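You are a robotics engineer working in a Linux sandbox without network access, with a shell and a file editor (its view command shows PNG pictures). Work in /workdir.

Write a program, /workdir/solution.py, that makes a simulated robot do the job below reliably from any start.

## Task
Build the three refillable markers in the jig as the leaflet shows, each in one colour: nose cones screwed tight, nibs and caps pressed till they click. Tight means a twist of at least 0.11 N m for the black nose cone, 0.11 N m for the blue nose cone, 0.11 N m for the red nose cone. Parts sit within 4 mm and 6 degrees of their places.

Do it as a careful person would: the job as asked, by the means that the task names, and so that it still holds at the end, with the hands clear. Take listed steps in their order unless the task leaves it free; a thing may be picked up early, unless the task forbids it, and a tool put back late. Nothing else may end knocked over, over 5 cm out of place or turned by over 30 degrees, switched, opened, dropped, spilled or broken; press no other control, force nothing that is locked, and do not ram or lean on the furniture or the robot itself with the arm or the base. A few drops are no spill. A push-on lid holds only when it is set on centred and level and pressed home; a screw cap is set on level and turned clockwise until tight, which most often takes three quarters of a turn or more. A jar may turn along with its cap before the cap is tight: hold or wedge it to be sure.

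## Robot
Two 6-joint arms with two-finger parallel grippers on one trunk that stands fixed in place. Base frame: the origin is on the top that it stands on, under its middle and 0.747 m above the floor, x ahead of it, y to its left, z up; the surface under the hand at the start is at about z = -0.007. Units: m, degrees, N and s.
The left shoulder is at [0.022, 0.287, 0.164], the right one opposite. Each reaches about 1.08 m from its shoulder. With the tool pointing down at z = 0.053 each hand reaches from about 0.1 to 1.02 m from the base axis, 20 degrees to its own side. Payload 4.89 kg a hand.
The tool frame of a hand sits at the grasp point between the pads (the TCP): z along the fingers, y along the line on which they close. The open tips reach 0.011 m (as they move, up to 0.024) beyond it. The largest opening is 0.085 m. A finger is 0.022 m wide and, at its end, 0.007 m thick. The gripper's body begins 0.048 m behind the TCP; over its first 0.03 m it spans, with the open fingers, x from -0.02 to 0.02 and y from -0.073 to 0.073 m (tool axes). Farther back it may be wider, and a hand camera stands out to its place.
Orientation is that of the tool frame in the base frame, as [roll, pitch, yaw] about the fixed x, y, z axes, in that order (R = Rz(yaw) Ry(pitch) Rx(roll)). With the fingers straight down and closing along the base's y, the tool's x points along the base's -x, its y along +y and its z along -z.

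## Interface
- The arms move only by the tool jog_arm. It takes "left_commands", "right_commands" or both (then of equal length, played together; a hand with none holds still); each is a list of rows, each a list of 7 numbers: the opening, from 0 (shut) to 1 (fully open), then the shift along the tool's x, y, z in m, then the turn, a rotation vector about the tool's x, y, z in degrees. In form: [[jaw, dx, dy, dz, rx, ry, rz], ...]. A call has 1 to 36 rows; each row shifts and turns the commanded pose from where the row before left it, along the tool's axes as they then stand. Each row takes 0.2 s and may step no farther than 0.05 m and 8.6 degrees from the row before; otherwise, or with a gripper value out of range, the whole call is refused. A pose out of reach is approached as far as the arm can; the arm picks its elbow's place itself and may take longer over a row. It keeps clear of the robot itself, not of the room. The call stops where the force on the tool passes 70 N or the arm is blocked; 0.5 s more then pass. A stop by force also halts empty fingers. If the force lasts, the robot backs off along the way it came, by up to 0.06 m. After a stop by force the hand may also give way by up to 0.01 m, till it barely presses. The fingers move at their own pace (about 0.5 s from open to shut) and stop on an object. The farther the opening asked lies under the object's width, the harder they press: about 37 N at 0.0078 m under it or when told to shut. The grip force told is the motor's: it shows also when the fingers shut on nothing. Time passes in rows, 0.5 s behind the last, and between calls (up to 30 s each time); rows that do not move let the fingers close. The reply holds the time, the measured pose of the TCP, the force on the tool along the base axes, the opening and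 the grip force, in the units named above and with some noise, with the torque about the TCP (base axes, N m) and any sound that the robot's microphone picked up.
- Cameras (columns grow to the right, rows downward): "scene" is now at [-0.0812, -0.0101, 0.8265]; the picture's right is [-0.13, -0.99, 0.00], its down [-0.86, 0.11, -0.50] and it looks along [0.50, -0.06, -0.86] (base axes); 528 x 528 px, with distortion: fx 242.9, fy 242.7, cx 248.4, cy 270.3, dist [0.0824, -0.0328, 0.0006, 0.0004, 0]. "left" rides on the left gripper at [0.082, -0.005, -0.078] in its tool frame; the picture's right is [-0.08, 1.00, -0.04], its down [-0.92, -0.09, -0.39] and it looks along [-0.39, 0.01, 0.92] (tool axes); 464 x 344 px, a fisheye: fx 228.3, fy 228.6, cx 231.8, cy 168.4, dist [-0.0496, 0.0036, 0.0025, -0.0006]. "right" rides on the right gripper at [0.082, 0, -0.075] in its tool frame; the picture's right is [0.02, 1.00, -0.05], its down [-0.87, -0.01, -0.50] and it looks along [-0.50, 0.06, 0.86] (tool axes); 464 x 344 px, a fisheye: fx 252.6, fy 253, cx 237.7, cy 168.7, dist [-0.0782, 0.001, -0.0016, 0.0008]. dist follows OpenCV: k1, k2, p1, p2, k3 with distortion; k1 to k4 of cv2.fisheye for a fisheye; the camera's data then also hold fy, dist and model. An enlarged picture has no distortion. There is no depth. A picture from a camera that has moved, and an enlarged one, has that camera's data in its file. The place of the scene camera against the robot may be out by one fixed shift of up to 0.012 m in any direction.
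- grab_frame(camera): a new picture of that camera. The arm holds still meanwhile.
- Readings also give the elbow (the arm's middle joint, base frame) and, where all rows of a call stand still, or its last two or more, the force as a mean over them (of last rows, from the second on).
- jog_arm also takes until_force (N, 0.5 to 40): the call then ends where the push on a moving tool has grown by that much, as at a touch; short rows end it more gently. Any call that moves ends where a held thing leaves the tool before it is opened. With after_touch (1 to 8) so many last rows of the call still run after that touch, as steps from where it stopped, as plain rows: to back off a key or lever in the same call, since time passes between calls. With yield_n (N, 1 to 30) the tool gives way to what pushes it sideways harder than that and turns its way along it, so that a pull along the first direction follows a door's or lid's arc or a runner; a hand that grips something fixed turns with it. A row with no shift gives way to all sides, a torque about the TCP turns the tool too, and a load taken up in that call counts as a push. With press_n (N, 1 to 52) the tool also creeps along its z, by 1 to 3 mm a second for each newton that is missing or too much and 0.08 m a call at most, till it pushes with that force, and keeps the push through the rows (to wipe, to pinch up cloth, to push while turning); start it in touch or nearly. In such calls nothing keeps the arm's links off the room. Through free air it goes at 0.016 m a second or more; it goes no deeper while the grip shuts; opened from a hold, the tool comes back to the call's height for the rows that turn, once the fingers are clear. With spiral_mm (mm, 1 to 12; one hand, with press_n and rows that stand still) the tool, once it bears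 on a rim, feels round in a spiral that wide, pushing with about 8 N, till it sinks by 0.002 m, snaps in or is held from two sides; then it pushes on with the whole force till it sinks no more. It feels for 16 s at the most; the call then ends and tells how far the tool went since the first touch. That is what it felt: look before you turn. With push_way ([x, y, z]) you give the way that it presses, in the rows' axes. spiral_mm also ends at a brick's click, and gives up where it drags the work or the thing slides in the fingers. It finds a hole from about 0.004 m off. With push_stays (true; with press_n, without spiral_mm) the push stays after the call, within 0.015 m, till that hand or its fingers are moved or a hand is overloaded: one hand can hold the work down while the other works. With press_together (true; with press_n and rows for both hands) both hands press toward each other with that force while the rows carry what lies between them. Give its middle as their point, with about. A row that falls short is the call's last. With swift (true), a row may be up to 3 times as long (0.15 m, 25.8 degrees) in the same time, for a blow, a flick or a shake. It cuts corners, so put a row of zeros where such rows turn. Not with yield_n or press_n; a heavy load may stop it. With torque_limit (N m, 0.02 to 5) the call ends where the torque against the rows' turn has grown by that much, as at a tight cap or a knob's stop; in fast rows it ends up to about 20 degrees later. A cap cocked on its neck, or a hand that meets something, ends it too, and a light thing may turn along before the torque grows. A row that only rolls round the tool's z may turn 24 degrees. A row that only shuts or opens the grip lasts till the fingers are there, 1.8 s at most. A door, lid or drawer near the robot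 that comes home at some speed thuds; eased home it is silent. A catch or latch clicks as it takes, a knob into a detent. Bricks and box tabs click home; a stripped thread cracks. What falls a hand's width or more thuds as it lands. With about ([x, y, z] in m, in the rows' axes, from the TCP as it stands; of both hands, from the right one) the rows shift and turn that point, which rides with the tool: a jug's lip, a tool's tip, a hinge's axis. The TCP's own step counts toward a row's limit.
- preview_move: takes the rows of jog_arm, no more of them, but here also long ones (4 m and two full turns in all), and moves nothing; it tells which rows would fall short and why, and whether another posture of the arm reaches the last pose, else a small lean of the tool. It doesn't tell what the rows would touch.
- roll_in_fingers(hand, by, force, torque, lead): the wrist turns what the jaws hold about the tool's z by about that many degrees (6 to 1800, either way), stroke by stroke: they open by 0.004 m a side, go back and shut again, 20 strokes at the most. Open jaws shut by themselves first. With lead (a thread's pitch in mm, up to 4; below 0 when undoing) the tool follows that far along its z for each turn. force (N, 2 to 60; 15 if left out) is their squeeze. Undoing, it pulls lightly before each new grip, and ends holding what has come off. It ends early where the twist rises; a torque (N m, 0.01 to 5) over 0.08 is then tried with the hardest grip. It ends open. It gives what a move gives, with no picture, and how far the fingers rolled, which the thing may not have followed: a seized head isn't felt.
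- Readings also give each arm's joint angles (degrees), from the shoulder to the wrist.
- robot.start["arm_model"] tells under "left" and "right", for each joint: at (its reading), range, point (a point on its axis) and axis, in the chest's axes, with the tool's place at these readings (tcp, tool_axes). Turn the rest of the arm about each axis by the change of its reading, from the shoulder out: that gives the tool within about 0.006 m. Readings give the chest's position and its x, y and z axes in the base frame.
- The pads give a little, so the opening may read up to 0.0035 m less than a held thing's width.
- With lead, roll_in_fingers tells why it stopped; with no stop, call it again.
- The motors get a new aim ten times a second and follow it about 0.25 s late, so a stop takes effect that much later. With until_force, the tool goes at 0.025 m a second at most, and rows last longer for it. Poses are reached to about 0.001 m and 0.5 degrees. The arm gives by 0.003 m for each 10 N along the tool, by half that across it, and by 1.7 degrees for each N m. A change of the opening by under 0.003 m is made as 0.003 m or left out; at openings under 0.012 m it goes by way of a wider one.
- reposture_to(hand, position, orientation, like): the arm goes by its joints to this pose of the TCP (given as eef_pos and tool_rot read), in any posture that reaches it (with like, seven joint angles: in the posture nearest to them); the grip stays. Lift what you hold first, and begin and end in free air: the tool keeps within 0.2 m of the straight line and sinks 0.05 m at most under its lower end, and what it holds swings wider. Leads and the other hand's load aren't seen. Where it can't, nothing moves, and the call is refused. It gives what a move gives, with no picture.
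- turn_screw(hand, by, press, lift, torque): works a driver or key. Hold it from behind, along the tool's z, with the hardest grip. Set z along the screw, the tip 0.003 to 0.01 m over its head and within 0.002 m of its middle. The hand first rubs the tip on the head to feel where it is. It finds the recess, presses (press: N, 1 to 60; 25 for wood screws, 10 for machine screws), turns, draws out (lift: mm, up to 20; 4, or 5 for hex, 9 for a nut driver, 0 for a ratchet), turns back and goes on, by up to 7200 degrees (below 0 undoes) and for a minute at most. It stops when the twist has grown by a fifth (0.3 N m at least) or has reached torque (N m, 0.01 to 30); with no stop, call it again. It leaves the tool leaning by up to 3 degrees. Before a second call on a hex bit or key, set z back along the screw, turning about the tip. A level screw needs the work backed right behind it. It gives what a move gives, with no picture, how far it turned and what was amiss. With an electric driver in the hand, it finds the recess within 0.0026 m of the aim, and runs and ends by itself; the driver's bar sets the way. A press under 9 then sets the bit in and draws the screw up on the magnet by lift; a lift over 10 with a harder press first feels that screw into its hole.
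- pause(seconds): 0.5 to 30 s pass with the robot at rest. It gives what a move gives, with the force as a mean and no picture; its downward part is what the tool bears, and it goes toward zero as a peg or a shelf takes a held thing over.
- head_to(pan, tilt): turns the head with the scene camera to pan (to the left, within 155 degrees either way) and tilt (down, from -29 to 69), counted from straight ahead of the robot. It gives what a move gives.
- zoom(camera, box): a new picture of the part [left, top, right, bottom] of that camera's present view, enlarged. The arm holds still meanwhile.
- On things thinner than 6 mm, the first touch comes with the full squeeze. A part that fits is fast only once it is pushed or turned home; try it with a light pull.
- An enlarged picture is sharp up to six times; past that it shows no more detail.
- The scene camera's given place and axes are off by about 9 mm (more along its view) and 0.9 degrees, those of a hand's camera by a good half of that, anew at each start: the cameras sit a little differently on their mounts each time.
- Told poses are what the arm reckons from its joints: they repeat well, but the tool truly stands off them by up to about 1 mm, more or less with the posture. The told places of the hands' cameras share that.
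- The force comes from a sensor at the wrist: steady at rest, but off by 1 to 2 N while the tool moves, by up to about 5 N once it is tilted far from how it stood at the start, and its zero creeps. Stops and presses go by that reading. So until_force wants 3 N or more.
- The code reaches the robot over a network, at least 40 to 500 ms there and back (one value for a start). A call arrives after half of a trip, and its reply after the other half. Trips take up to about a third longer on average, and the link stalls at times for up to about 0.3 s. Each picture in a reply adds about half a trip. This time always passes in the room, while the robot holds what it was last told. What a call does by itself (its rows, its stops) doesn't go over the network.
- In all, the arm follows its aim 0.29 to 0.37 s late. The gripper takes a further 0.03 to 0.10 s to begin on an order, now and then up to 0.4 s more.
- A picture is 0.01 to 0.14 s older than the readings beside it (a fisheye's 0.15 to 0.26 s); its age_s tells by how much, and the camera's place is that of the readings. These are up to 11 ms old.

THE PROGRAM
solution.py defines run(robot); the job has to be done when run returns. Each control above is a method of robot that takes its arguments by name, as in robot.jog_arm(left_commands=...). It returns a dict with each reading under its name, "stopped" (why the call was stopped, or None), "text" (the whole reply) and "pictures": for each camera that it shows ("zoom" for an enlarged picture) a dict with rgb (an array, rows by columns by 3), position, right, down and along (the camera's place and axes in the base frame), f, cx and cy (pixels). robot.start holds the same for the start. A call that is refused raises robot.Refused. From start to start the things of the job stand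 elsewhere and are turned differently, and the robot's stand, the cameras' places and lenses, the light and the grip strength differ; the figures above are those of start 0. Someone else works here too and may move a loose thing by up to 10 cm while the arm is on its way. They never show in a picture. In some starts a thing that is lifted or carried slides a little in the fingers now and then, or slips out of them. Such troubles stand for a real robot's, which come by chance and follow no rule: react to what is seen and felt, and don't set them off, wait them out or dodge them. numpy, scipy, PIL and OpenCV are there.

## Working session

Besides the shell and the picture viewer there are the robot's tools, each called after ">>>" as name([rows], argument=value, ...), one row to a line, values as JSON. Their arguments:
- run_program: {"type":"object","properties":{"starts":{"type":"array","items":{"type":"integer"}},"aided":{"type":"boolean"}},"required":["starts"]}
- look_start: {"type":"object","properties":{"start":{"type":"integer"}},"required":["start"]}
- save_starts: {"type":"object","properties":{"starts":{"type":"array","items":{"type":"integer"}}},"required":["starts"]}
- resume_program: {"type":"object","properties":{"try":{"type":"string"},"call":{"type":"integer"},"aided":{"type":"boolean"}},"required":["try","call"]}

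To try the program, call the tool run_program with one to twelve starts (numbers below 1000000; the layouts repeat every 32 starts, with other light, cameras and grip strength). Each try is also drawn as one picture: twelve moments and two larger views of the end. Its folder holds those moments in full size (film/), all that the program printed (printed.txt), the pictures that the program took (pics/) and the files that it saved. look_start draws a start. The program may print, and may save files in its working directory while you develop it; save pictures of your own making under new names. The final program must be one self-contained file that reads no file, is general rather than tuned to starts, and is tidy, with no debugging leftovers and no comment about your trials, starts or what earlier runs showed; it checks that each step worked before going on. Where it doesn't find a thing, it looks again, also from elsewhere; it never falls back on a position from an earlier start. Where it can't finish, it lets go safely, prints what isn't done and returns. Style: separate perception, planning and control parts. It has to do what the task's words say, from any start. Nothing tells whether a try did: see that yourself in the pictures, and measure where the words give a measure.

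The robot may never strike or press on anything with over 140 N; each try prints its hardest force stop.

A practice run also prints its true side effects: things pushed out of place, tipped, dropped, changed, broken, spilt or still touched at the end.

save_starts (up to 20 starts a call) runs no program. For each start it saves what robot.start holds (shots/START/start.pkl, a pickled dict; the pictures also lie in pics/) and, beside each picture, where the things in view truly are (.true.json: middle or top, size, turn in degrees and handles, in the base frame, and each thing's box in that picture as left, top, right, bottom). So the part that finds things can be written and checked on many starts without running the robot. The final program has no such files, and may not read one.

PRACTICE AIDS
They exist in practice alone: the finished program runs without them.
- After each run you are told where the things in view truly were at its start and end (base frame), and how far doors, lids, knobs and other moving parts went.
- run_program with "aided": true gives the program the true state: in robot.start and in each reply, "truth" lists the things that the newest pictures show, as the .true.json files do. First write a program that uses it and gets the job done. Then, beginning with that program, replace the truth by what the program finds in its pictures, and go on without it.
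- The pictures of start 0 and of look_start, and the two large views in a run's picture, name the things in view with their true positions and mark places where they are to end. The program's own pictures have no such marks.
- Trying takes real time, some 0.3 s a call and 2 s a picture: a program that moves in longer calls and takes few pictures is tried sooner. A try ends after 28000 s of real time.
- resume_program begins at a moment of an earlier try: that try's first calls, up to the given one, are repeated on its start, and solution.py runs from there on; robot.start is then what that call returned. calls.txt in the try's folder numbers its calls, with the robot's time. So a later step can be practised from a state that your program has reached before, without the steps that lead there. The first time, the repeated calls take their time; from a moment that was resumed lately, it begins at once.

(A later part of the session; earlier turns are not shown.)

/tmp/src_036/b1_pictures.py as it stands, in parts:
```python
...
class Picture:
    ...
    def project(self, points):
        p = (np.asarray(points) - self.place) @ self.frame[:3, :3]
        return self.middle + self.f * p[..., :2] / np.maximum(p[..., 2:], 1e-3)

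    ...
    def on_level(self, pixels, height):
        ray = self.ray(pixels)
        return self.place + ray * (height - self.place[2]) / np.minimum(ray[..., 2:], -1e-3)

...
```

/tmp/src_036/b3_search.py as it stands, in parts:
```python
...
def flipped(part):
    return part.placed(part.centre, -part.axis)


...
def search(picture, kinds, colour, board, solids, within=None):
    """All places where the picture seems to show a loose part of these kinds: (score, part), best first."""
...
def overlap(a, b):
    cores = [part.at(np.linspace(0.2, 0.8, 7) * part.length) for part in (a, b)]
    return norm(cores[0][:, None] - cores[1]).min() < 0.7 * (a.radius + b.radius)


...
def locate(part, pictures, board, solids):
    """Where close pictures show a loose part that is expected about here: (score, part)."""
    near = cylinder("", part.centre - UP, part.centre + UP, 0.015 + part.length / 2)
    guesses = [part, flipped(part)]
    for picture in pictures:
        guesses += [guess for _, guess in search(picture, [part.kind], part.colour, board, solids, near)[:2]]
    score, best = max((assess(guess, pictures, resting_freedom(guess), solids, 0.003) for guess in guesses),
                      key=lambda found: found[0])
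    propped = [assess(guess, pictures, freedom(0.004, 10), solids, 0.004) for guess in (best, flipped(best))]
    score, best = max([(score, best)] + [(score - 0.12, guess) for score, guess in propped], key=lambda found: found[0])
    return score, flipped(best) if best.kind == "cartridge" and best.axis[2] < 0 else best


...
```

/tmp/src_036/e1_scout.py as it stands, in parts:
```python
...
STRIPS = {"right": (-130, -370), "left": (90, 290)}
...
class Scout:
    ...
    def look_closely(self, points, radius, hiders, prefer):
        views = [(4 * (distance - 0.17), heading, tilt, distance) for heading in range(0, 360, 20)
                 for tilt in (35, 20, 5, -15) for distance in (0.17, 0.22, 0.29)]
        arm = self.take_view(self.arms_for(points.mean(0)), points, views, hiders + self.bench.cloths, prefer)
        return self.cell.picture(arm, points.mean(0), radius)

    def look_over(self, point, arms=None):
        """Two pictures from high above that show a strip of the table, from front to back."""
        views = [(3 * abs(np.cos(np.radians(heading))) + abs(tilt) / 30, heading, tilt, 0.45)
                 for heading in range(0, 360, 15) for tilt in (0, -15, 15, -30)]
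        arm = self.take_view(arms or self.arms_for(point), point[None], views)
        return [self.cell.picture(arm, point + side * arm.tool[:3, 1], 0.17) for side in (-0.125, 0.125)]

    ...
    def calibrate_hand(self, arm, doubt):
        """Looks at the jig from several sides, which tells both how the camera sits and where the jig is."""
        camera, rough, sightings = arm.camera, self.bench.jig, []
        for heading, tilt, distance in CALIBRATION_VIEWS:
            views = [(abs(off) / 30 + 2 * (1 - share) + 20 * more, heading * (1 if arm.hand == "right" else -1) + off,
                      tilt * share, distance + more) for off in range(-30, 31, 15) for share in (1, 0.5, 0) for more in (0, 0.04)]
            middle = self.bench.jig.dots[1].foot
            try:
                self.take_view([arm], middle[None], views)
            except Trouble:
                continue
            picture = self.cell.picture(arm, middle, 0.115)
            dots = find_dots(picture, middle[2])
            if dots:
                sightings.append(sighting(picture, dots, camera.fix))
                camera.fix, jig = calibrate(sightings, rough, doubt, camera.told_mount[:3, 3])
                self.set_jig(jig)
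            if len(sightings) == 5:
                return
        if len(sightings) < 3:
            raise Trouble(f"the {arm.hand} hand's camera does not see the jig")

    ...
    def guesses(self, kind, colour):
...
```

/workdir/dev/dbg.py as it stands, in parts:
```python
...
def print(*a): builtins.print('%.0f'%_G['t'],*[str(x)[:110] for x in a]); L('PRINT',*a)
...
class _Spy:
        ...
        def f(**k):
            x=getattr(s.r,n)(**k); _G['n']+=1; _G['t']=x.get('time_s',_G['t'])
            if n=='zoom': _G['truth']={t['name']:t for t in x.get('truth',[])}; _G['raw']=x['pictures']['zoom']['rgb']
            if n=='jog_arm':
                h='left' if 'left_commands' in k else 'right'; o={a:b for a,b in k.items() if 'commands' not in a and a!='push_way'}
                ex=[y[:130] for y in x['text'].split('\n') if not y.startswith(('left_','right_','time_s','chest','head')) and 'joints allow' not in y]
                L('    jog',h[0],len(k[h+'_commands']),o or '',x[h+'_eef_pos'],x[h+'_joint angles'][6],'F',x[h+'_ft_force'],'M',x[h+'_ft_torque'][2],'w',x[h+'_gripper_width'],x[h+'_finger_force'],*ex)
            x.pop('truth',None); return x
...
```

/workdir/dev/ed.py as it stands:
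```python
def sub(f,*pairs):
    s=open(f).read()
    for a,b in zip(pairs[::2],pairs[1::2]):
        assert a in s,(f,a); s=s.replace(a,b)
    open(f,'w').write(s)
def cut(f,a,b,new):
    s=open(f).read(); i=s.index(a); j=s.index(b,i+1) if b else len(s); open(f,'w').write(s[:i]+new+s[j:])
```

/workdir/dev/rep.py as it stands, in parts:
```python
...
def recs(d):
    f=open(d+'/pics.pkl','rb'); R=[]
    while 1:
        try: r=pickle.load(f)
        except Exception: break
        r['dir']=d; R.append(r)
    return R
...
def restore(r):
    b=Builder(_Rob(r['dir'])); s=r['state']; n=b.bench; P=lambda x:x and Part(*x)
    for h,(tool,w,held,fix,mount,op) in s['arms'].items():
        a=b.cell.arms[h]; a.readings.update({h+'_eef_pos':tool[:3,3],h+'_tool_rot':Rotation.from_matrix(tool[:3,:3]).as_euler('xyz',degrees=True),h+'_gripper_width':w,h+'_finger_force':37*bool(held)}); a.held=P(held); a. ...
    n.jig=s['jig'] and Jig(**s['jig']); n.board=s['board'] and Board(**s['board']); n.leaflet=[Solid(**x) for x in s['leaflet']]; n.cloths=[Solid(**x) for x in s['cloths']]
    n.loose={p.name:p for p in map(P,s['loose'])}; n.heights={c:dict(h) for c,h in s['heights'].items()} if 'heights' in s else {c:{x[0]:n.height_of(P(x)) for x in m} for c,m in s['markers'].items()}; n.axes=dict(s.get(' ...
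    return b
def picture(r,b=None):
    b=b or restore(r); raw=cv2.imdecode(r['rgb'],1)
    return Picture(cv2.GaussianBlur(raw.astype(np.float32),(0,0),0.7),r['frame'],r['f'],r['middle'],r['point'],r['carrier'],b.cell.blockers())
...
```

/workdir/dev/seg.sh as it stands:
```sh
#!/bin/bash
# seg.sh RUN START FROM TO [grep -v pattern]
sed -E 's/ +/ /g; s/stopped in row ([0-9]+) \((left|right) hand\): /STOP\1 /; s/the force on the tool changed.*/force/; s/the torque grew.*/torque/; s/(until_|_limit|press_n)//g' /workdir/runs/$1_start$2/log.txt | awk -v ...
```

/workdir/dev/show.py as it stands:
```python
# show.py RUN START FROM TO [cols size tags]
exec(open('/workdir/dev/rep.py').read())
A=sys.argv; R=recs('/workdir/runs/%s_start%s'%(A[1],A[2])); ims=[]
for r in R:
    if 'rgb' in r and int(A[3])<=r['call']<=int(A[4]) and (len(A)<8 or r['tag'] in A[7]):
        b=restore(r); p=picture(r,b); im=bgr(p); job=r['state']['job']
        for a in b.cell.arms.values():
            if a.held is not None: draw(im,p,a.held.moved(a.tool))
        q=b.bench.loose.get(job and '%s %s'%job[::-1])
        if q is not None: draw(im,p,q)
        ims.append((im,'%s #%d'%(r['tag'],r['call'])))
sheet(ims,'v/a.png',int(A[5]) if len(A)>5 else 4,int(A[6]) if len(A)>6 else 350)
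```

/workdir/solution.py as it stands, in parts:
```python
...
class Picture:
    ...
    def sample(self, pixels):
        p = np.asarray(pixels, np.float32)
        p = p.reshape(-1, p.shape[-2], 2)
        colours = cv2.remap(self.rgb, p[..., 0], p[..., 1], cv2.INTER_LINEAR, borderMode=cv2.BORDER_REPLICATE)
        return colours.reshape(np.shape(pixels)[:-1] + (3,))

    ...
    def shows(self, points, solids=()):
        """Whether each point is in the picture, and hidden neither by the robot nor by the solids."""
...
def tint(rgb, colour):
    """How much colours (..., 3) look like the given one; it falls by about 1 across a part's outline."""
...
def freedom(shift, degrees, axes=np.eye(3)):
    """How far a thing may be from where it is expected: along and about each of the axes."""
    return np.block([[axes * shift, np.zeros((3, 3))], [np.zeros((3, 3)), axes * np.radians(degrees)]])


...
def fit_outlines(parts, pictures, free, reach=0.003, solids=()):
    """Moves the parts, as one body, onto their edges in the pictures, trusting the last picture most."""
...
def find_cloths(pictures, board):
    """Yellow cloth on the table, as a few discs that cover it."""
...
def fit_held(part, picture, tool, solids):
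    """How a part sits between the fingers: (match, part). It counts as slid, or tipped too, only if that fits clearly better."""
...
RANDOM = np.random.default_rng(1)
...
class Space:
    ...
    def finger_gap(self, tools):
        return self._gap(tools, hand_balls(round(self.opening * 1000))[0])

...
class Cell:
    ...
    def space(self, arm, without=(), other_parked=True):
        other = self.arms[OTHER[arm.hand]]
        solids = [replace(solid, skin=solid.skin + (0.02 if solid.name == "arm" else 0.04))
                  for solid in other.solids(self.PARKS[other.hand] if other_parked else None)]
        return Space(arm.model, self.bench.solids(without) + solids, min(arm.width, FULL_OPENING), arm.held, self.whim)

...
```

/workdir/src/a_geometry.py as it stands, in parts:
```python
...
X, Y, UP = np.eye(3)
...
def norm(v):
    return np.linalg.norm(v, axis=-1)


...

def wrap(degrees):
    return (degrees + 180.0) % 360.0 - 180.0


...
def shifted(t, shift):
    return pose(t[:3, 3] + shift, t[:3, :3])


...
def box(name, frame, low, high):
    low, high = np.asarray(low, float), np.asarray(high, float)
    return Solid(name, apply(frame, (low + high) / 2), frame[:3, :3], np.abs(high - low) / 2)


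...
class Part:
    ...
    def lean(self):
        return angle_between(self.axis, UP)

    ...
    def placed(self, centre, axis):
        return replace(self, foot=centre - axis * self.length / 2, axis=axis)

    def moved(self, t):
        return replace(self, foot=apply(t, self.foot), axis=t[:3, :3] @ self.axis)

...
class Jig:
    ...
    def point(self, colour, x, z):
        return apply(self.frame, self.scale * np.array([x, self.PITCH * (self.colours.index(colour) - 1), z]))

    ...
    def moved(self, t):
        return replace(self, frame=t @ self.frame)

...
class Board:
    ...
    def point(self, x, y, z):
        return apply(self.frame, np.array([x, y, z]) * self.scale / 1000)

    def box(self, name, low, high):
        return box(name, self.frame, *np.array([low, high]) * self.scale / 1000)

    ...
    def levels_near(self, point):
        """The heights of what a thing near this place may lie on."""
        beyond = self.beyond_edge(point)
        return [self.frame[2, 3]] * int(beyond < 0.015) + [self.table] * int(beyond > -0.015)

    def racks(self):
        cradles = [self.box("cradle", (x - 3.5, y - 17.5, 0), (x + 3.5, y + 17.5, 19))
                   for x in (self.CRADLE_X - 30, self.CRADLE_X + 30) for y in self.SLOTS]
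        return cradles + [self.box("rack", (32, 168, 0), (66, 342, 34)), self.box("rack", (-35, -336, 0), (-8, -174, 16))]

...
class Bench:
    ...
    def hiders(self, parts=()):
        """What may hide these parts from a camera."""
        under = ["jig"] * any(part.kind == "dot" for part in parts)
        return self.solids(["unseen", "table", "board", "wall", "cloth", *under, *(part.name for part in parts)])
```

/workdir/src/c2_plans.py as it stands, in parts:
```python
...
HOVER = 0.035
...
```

```bash
cd /workdir && export OMP_NUM_THREADS=1 && grep -n "def levels_near" -A6 src/a_geometry.py; grep -n "def on_level" -A6 src/b1_pictures.py; python3 - <<'EOF'
exec(open('dev/ed.py').read())
sub('src/b3_search.py','''    guesses = [part, flipped(part)]
''','''    guesses = [part]
    for level in board.levels_near(part.centre) if len(pictures) > 1 else ():
        if abs(level - part.lowest) > 0.003:  # the first picture alone leaves it open how high the part lies
            centre = pictures[0].on_level(pictures[0].project(part.centre), part.centre[2] + level - part.lowest)
            guesses.append(part.placed(centre, part.axis))
    guesses += [flipped(guess) for guess in guesses]
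''')
EOF
grep -E "#39[2-5] .*pic" runs/036_start33/log.txt; cat > /tmp/t49.py <<'EOF'
exec(open('/workdir/dev/rep.py').read())
R={r['n']:r for r in recs('/workdir/runs/036_start33') if 'n' in r}
import re
ns=[int(re.search(r'pic (\d+)',l)[1]) for l in open('/workdir/runs/036_start33/log.txt') if re.search(r'#39[2-5] .*pic \d',l)]
b=restore(R[ns[1]]); P=[picture(R[n]) for n in ns]; part=b.bench.loose['black cone']; H=b.bench.hiders([part])
s,p=locate(part,P[:1],b.bench.board,H); print(s,p.centre); s,p=locate(p,P,b.bench.board,H); print(s,p.centre,p.axis)
EOF
timeout 300 python3 /tmp/t49.py; python3 dev/stat.py 036 | cut -c1-220
```

```text
332:    def levels_near(self, point):
333-        """The heights of what a thing near this place may lie on."""
334-        beyond = self.beyond_edge(point)
335-        return [self.frame[2, 3]] * int(beyond < 0.015) + [self.table] * int(beyond > -0.015)
336-
337-    def racks(self):
338-        cradles = [self.box("cradle", (x - 3.5, y - 17.5, 0), (x + 3.5, y + 17.5, 19))
39:    def on_level(self, pixels, height):
40-        ray = self.ray(pixels)
41-        return self.place + ray * (height - self.place[2]) / np.minimum(ray[..., 2:], -1e-3)
42-
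43-    def pixel_size(self, point):
44-        return (point - self.place) @ self.frame[:3, 2] / self.f
45-
 817.0 #393        pic 81 inspect right d0.17 el60
 821.9 #395        pic 82 inspect right d0.17 el45
0.7162556682523422 [ 0.5    -0.3063  0.0056]
0.6772606524989855 [ 0.4958 -0.3092  0.0137] [-0.3275 -0.9448 -0.0002]
confirm fit_outlines barrel 82 med 0.82 low 0.62(40#105) 0.65(44#154) | err med 0.8 2.2(40#105) 2.2(40#105) | far
confirm fit_outlines cap 82 med 0.83 low 0.59(39#725) 0.61(35#590) | err med 0.6 1.7(43#643) 1.6(43#643) | far
confirm fit_outlines cartridge 70 med 0.92 low 0.85(35#165) 0.86(45#202) | err med 0.6 1.2(43#127) 1.2(43#127) | far
confirm fit_outlines cone 92 med 0.89 low 0.71(39#334) 0.73(33#486) | err med 0.8 1.5(33#256) 1.5(33#256) | far
confirm fit_outlines nib 102 med 0.84 low 0.58(35#495) 0.59(35#495) | err med 0.7 1.6(44#498) 1.6(44#498) | far 0.63(39#567) 0.44(33#637)
inspect locate barrel 96 med 0.82 low 0.67(39#96) 0.68(40#48) | err med 0.9 2.6(46#69) 2.3(39#68) | far
inspect locate cap 82 med 0.87 low 0.58(35#586) 0.59(35#588) | err med 0.7 2.0(43#636) 1.5(35#586) | far 0.56(35#367) 0.54(36#425)
inspect locate cartridge 70 med 0.84 low 0.71(44#178) 0.74(35#161) | err med 0.6 1.6(33#179) 1.6(43#123) | far
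inspect locate cone 94 med 0.87 low 0.36(44#621) 0.43(33#395) | err med 0.8 7.9(33#395) 7.4(33#482) | far 0.72(33#393) 0.56(36#692)
inspect locate nib 103 med 0.91 low 0.48(33#683) 0.66(33#662) | err med 0.7 6.5(35#491) 2.1(43#560) | far 0.55(33#639) 0.55(33#629)
see_held fit_held barrel 35 med 0.80 low 0.42(33#130) 0.55(41#75) | err med 0.9 1.9(40#115) 1.6(43#60) | far
see_held fit_held cap 35 med 0.78 low 0.28(43#685) 0.47(36#703) | err med 0.6 1.3(41#701) 1.3(43#685) | far
see_held fit_held cartridge 35 med 0.97 low 0.77(33#229) 0.87(38#137) | err med 0.7 1.2(43#134) 1.1(45#141) | far
see_held fit_held cone 35 med 0.78 low 0.61(46#402) 0.64(43#426) | err med 0.7 2.1(46#402) 1.5(43#239) | far
see_held fit_held nib 72 med 0.80 low 0.00(63#410) 0.43(46#473) | err med 1.5 3.3(43#575) 2.8(39#544) | far
see_marker fit_outlines cap 35 med 0.72 low 0.61(45#765) 0.65(45#709) | err med 0.7 1.5(44#717) 1.2(43#706) | far
see_marker fit_outlines cartridge 35 med 0.89 low 0.67(41#243) 0.73(38#231) | err med 0.7 1.4(44#214) 1.2(44#248) | far
see_marker fit_outlines cone 35 med 0.91 low 0.82(39#511) 0.85(43#388) | err med 0.8 1.5(41#415) 1.4(39#414) | far
see_marker fit_outlines mouth 35 med 0.97 low 0.91(43#98) 0.95(45#69) | err med 0.0 0.0(43#98) 0.0(45#69) | far
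see_marker fit_outlines nib 35 med 0.74 low 0.62(40#608) 0.69(40#639) | err med 0.8 1.3(43#558) 1.3(44#561) | far 0.22(45#591) 0.21(45#586)
see_target fit_outlines cartridge 35 med 0.75 low 0.49(45#324) 0.51(43#425) | err med 1.0 2.4(43#425) 1.7(40#451) | far
see_target fit_outlines cone 36 med 0.95 low 0.77(36#609) 0.82(44#505) | err med 0.7 1.9(43#574) 1.6(35#504) | far
see_target fit_outlines dot 35 med 1.00 low 0.85(43#84) 0.93(39#79) | err med 0.0 0.0(43#84) 0.0(39#79) | far
see_target fit_outlines mouth 35 med 0.96 low 0.66(40#178) 0.66(40#209) | err med 0.0 0.0(40#178) 0.0(40#209) | far
see_target fit_outlines nib 35 med 0.66 low 0.52(40#698) 0.53(44#631) | err med 0.8 1.5(44#698) 1.3(43#684) | far
```

```bash
cd /workdir && W=220 dev/seg.sh 036 63 404 420; tail -3 runs/036_start63/printed.txt; python3 dev/show.py 036 63 410 410 1 500; cat dev/dbg.py | grep -n "PRINT" 
```

```text
 #404 jog r 2 [.1846 -.2016 .0363] -67.2 F [.0 .0 .5] M .02 w .0217 .1
 #405 jog r 2 [.1855 -.2025 .0365] -67.3 F [-.5 .8 .1] M .03 w .0217 .0
 #405 < reach <G c3.4 m6.0 w10 >
 #405 > lift right <G c3.4 m6.0 w10 > <red nib [ .1801 -.192 .0126] ax[-.01 -1. . ] err[-.9 -1. .6] tilt90>
 #406 jog r 2 [.1855 -.2025 .0366] -67.3 F [-.4 .2 .8] M .01 w .0076 24.5
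 #407 jog r 4 [.1847 -.2025 .071] -67.2 F [-.4 -.5 .1] M .02 w .0076 24.3
 #407 > insert right
 #408 jog r 20 [.3509 -.1235 .1851] -.1 F [-3.0 1.8 -5.6] M .22 w .0076 25.0
 #408 > see_target right red
 #409 pic 102 see_target right d0.19 el44
 #409 fit_outlines .97 n30 [ .3 .4 -.1] <red cone [ .3002 -.0733 .1222] ax[-. -. 1.] err[-.8 -.3 .2] tilt0>
 #409 < see_target [ .0003 .0004 -. ]
 #409 > see_held right
 #410 pic 103 see_held right d0.13 el42
 #410 fit_held [.944 <red nib [ .3269 -.1196 .1742] ax[-.01 -. 1. ] err[-.1 -.6 1.2] tilt1>] was err[-.2 -.2 1.4] tilt1
 #410 fit_held [0 <red nib [ .3268 -.1192 .1744] ax[ .01 . -1. ] err[-.2 -.2 1.4] tilt1>] was err[-.2 -.2 1.4] tilt1
 #411 jog r 5 [.3237 -.0768 .1806] -.1 F [-2.9 1.4 -6.2] M .21 w .0076 24.8
 #412 jog r 2 [.325 -.0771 .1744] -.3 F [-2.3 1.4 -6.5] M .24 w .0076 24.6
 #413 jog r 2 [.3239 -.0769 .1744] -.3 F [-2.3 1.3 -6.3] M .23 w .0076 24.4
 #414 jog r 10 {force: 4} [.3242 -.0776 .1591] -.3 F [-3.3 1.4 -5.5] M .2 w .0076 24.6
 #415 jog r 6 {force: 16} [.3238 -.0778 .1566] -.5 F [-2.7 1.9 5.1] M .28 w .0076 24.7
 #415 > let_go right .01972
 #416 jog r 2 [.3239 -.0778 .157] -.6 F [-3.0 1.4 -5.4] M .22 w .0194 .1
 #417 jog r 4 [.3238 -.0778 .1857] -.3 F [-3.0 1.6 -6.0] M .22 w .0194 .0
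 #417 < let_go <red nib [ .2996 -.0739 .1462] ax[ .01 -. 1. ] err[-27.4 45.1 -26.8] tilt1>
 #417 < insert False
 #417 > press <red nib [ .2998 -.0737 .1462] ax[-. -. 1.] err[-27.2 45.3 -26.8] tilt1>
 #418 jog r 21 [.2976 -.0705 .2016] 1.1 F [.3 .2 1.5] M .02 w .0 18.0
 #419 jog r 2 [.2974 -.0705 .1948] .4 F [-.7 .2 1.4] M .0 w .0 18.4
 #420 jog r 20 {force: 22} [.2988 -.07 .185] .3 F [.0 -.5 2.7] M -.01 w .0 17.9 heard: snap STOP20 force
409 blue barrel: the fingers cannot get at it
425 blue barrel: the fingers cannot get at it
1193 Not done: blue barrel, blue cartridge, blue cone, blue nib, blue cap
9:def print(*a): builtins.print('%.0f'%_G['t'],*[str(x)[:110] for x in a]); L('PRINT',*a)
```

```bash
cd /workdir && awk 'length>120 {print FILENAME":"FNR": "$0}' src/*.py; sed -n '1,40p' src/a_geometry.py; cat src/*.py > /tmp/s.py; python3 -m pyflakes /tmp/s.py 2>&1 | head; python3 - <<'EOF'
import ast,re
s=open('/tmp/s.py').read(); t=ast.parse(s)
names=[n.name for n in ast.walk(t) if isinstance(n,(ast.FunctionDef,ast.ClassDef))]+[x.id for n in ast.walk(t) if isinstance(n,(ast.Module,ast.ClassDef)) for a in n.body if isinstance(a,ast.Assign) for x in ast.walk(a.targets[0]) if isinstance(x,ast.Name)]+[a.asname or a.name for n in t.body if isinstance(n,(ast.Import,ast.ImportFrom)) for a in n.names]
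print('unused',[n for n in names if len(re.findall(r'\b'+n+r'\b',s))<2])
EOF
```

```text
src/a_geometry.py:340:         return cradles + [self.box("rack", (32, 168, 0), (66, 342, 34)), self.box("rack", (-35, -336, 0), (-8, -174, 16))]
src/a_geometry.py:344:         return [self.box("table", (-2000, -2000, -200), (2000, 2000, self.LOW[2])), self.box("board", self.LOW, self.HIGH),
src/a_geometry.py:345:                 box("wall", self.frame, (0.375, -2, 0), (1, 2, 2)), box("wall", self.frame, (-2, -1.5, 0), (1, -0.725, 2))]
src/a_geometry.py:464:         bend = np.arccos(np.clip((r * r + z * z - self.upper ** 2 - self.fore ** 2) / (2 * self.upper * self.fore), -1, 1))
src/b3_search.py:35:         votes += picture.shows(ground, board.racks()) * np.sign(tint(picture.sample(picture.project(ground)), "yellow") - 0.6)
src/b3_search.py:182:     """How a part sits between the fingers: (match, part). It counts as slid, or tipped too, only if that fits clearly better."""
src/b3_search.py:185:     fits = [(fit_outlines([part], [picture], freedom((shift, 0.0005, 0.0002), (0.3, tip, 0.3), axes), reach, solids), odds)
src/b3_search.py:186:             for shift, tip, reach, odds in ((0.0004, 0.2, 0.001, 0), (0.004, 0.3, 0.005, 0.05), (0.004, 8, 0.007, 0.22))]
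src/c2_plans.py:30:     costs = costs + 8 * off_view + posture_distance(space.arm.posture(tools), start) + space.whim * RANDOM.random(len(tools))
src/c2_plans.py:123:         gaps = np.min([replace(room, solids=things, opening=fingers).finger_gap([shifted(tool, UP * rise) for tool in tools])
src/c2_plans.py:222:     shifts = np.array([np.cross(UP, side) * ahead + side * aside + UP * up for ahead in (0, 0.035, -0.035, 0.065, -0.065)
src/e1_scout.py:25:         return sorted(self.cell.arms.values(), key=lambda arm: norm(point - arm.model.base) + 0.3 * self.cell.parked(arm))
src/e1_scout.py:89:                       tilt * share, distance + more) for off in range(-30, 31, 15) for share in (1, 0.5, 0) for more in (0, 0.04)]
src/e1_scout.py:133:             pictures += [picture for y in STRIPS[hand] for picture in self.look_over(bench.board.point(20, y, 0), [arm])]
src/e1_scout.py:153:         return sorted((lead for lead in found if not any(overlap(lead[1], part) for part in taken)), key=lambda f: -f[0])
src/e1_scout.py:166:             pictures.append(self.look_closely(points[points[:, 2] > part.centre[2] - 0.003], 0.025 + part.length / 2, hiders, prefer))
src/e1_scout.py:261:         """Whether the last part of a marker shows on it, from two sides or else two more; notes how the marker leans."""
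src/e2_builder.py:263:         """The arm and the pose with which the fingers point down at a part in the jig, with one of the wrist's rolls."""
"""Builds three refillable markers in their jig, in the order of the leaflet:
barrels, ink cartridges, nose cones (screwed tight), nibs and caps (pressed till they click).

Parts of this file: geometry and models, perception, planning, control, and the job itself.
Lengths are in metres and angles in degrees, in the robot's base frame unless said otherwise.
"""
import itertools
from dataclasses import dataclass, replace
from functools import lru_cache

import cv2
import numpy as np
from scipy import ndimage
from scipy.optimize import least_squares
from scipy.spatial.transform import Rotation

HANDS = ("left", "right")
OTHER = {"left": "right", "right": "left"}
COLOURS = ("black", "blue", "red")
X, Y, UP = np.eye(3)
DOWN = np.diag([-1.0, 1.0, -1.0])  # the tool's axes with the fingers straight down


class Trouble(Exception):
    """A step did not work out; it may be tried again."""


# ======================================================================================
# Geometry and models
# ======================================================================================

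def norm(v):
    return np.linalg.norm(v, axis=-1)


def unit(v):
    v = np.asarray(v, float)
    return v / np.maximum(norm(v), 1e-12)[..., None]


python3.13: No module named pyflakes
unused ['wrap', 'run']
```

```bash
cd /workdir && grep -n "def wrap" -A4 src/a_geometry.py; python3 - <<'EOF'
exec(open('dev/ed.py').read())
cut('src/a_geometry.py','def wrap','def ','')
sub('src/a_geometry.py',
'(66, 342, 34)), self.box("rack"','(66, 342, 34)),\n                          self.box("rack"',
'self.LOW[2])), self.box("board", self.LOW, self.HIGH),\n                box("wall", self.frame, (0.375, -2, 0), (1, 2, 2)), box("wall"','self.LOW[2])),\n                self.box("board", self.LOW, self.HIGH),\n                box("wall", self.frame, (0.375, -2, 0), (1, 2, 2)),\n                box("wall"',
'        bend = np.arccos(np.clip((r * r + z * z - self.upper ** 2 - self.fore ** 2) / (2 * self.upper * self.fore), -1, 1))',
'        cosine = (r * r + z * z - self.upper ** 2 - self.fore ** 2) / (2 * self.upper * self.fore)\n        bend = np.arccos(np.clip(cosine, -1, 1))')
sub('src/b3_search.py',
'        votes += picture.shows(ground, board.racks()) * np.sign(tint(picture.sample(picture.project(ground)), "yellow") - 0.6)',
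'        yellow = tint(picture.sample(picture.project(ground)), "yellow")\n        votes += picture.shows(ground, board.racks()) * np.sign(yellow - 0.6)',
'"""How a part sits between the fingers: (match, part). It counts as slid, or tipped too, only if that fits clearly better."""',
'"""How a part sits between the fingers: (match, part).\n\n    It counts as slid, or tipped too, only if that fits clearly better.\n    """',
'''    fits = [(fit_outlines([part], [picture], freedom((shift, 0.0005, 0.0002), (0.3, tip, 0.3), axes), reach, solids), odds)
            for shift, tip, reach, odds in ((0.0004, 0.2, 0.001, 0), (0.004, 0.3, 0.005, 0.05), (0.004, 8, 0.007, 0.22))]
''','''    fits = []
    for shift, tip, reach, odds in ((0.0004, 0.2, 0.001, 0), (0.004, 0.3, 0.005, 0.05), (0.004, 8, 0.007, 0.22)):
        free = freedom((shift, 0.0005, 0.0002), (0.3, tip, 0.3), axes)
        fits.append((fit_outlines([part], [picture], free, reach, solids), odds))
''')
sub('src/c2_plans.py',
'start) + space.whim * RANDOM.random(len(tools))','start)\n    costs += space.whim * RANDOM.random(len(tools))',
'''        gaps = np.min([replace(room, solids=things, opening=fingers).finger_gap([shifted(tool, UP * rise) for tool in tools])
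                       for fingers, rise in ((opening, HOVER / 2), (opening, 0), (width, 0))], 0)''',
'''        coming = [shifted(tool, UP * HOVER / 2) for tool in tools]
        gaps = np.min([replace(room, solids=things, opening=fingers).finger_gap(poses)
                       for fingers, poses in ((opening, coming), (opening, tools), (width, tools))], 0)''',
'''UP * up for ahead in (0, 0.035, -0.035, 0.065, -0.065)
                       for aside in (0, 0.04, -0.04) for up in (0.015, 0.035)])''','''UP * up for ahead, aside, up in
                       itertools.product((0, 0.035, -0.035, 0.065, -0.065), (0, 0.04, -0.04), (0.015, 0.035))])''')
sub('src/e1_scout.py',
'sorted(self.cell.arms.values(), key=lambda arm: norm(point','sorted(self.cell.arms.values(),\n                      key=lambda arm: norm(point',
'''            views = [(abs(off) / 30 + 2 * (1 - share) + 20 * more, heading * (1 if arm.hand == "right" else -1) + off,
                      tilt * share, distance + more) for off in range(-30, 31, 15) for share in (1, 0.5, 0) for more in (0, 0.04)]''',
'''            heading *= 1 if arm.hand == "right" else -1
            views = [(abs(off) / 30 + 2 * (1 - share) + 20 * more, heading + off, tilt * share, distance + more)
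                     for off in range(-30, 31, 15) for share in (1, 0.5, 0) for more in (0, 0.04)]''',
'''            pictures += [picture for y in STRIPS[hand] for picture in self.look_over(bench.board.point(20, y, 0), [arm])]''',
'''            for y in STRIPS[hand]:
                pictures += self.look_over(bench.board.point(20, y, 0), [arm])''',
'''        return sorted((lead for lead in found if not any(overlap(lead[1], part) for part in taken)), key=lambda f: -f[0])''',
'''        found = [lead for lead in found if not any(overlap(lead[1], part) for part in taken)]
        return sorted(found, key=lambda lead: -lead[0])''',
'''            pictures.append(self.look_closely(points[points[:, 2] > part.centre[2] - 0.003], 0.025 + part.length / 2, hiders, prefer))''',
'''            upper = points[points[:, 2] > part.centre[2] - 0.003]
            pictures.append(self.look_closely(upper, 0.025 + part.length / 2, hiders, prefer))''',
'from two sides or else two more; notes how the marker leans.','from two sides or else two more; notes its lean.')
sub('src/e2_builder.py',"The arm and the pose with which the fingers point down at a part in the jig, with one of the wrist's rolls.","The arm and the pose, with one of the wrist's rolls, to point the fingers down at a part in the jig.")
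EOF
awk 'length>120 {print FILENAME":"FNR": "$0}' src/*.py; cat src/*.py dev/dbg.py > solution.py; OMP_NUM_THREADS=1 timeout 560 python3 dev/mock.py 31 | tail -5; cat src/*.py > solution.py; grep -nE "start [0-9]|trial|debug|TODO|open\(" solution.py; rm -rf /tmp/src_039; cp -r src /tmp/src_039
```

```text
79:def wrap(degrees):
80-    return (degrees + 180.0) % 360.0 - 180.0
81-
82-
83-def pose(position, axes):Traceback (most recent call last):
  File "/workdir/dev/mock.py", line 82, in <module>
    m=Mock(); run(m); builtins.print('on markers',sum(m.on(p) for p in m.P.values()),'t',round(m.t))
  File "/workdir/dev/mock.py", line 10, in __init__
    s.start=pickle.load(open(f'/workdir/shots/{S}/start.pkl','rb')); W=pickle.load(open('/workdir/dev/worlds.pkl','rb'))[S]
                                                                       ~~~~~~~~~~~~~~~~~~~~~~~~~~~~~~~~~~~~~~~~~~~~~~~~~^^^
KeyError: 31
```

```bash
cd /workdir && sed -n '74,84p' src/a_geometry.py; cat src/*.py dev/dbg.py > solution.py; OMP_NUM_THREADS=1 timeout 560 python3 dev/mock.py 4 | tail -5; cat src/*.py > solution.py; cat > /tmp/t50.py <<'EOF'
exec(open('/workdir/dev/rep.py').read())
R={r['n']:r for r in recs('/workdir/runs/036_start63') if 'n' in r}
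b=restore(R[103]); a=b.cell.arms['right']; print(fit_held(a.held.moved(a.tool),picture(R[103]),a.tool,b.bench.hiders())[0])
print(len(find_cloths([picture(r) for r in R.values() if r['tag']=='look_over'][:8],b.bench.board)))
EOF
OMP_NUM_THREADS=1 timeout 100 python3 /tmp/t50.py
```

```text
def heading_of(v):
    return np.degrees(np.arctan2(v[1], v[0]))


def pose(position, axes):
    t = np.eye(4)
    t[:3, :3], t[:3, 3] = axes, position
    return t


954 red nib: the fingers cannot get at it
1366 All three markers are built.
on markers 15 t 1366
0.9439994129559
6
```

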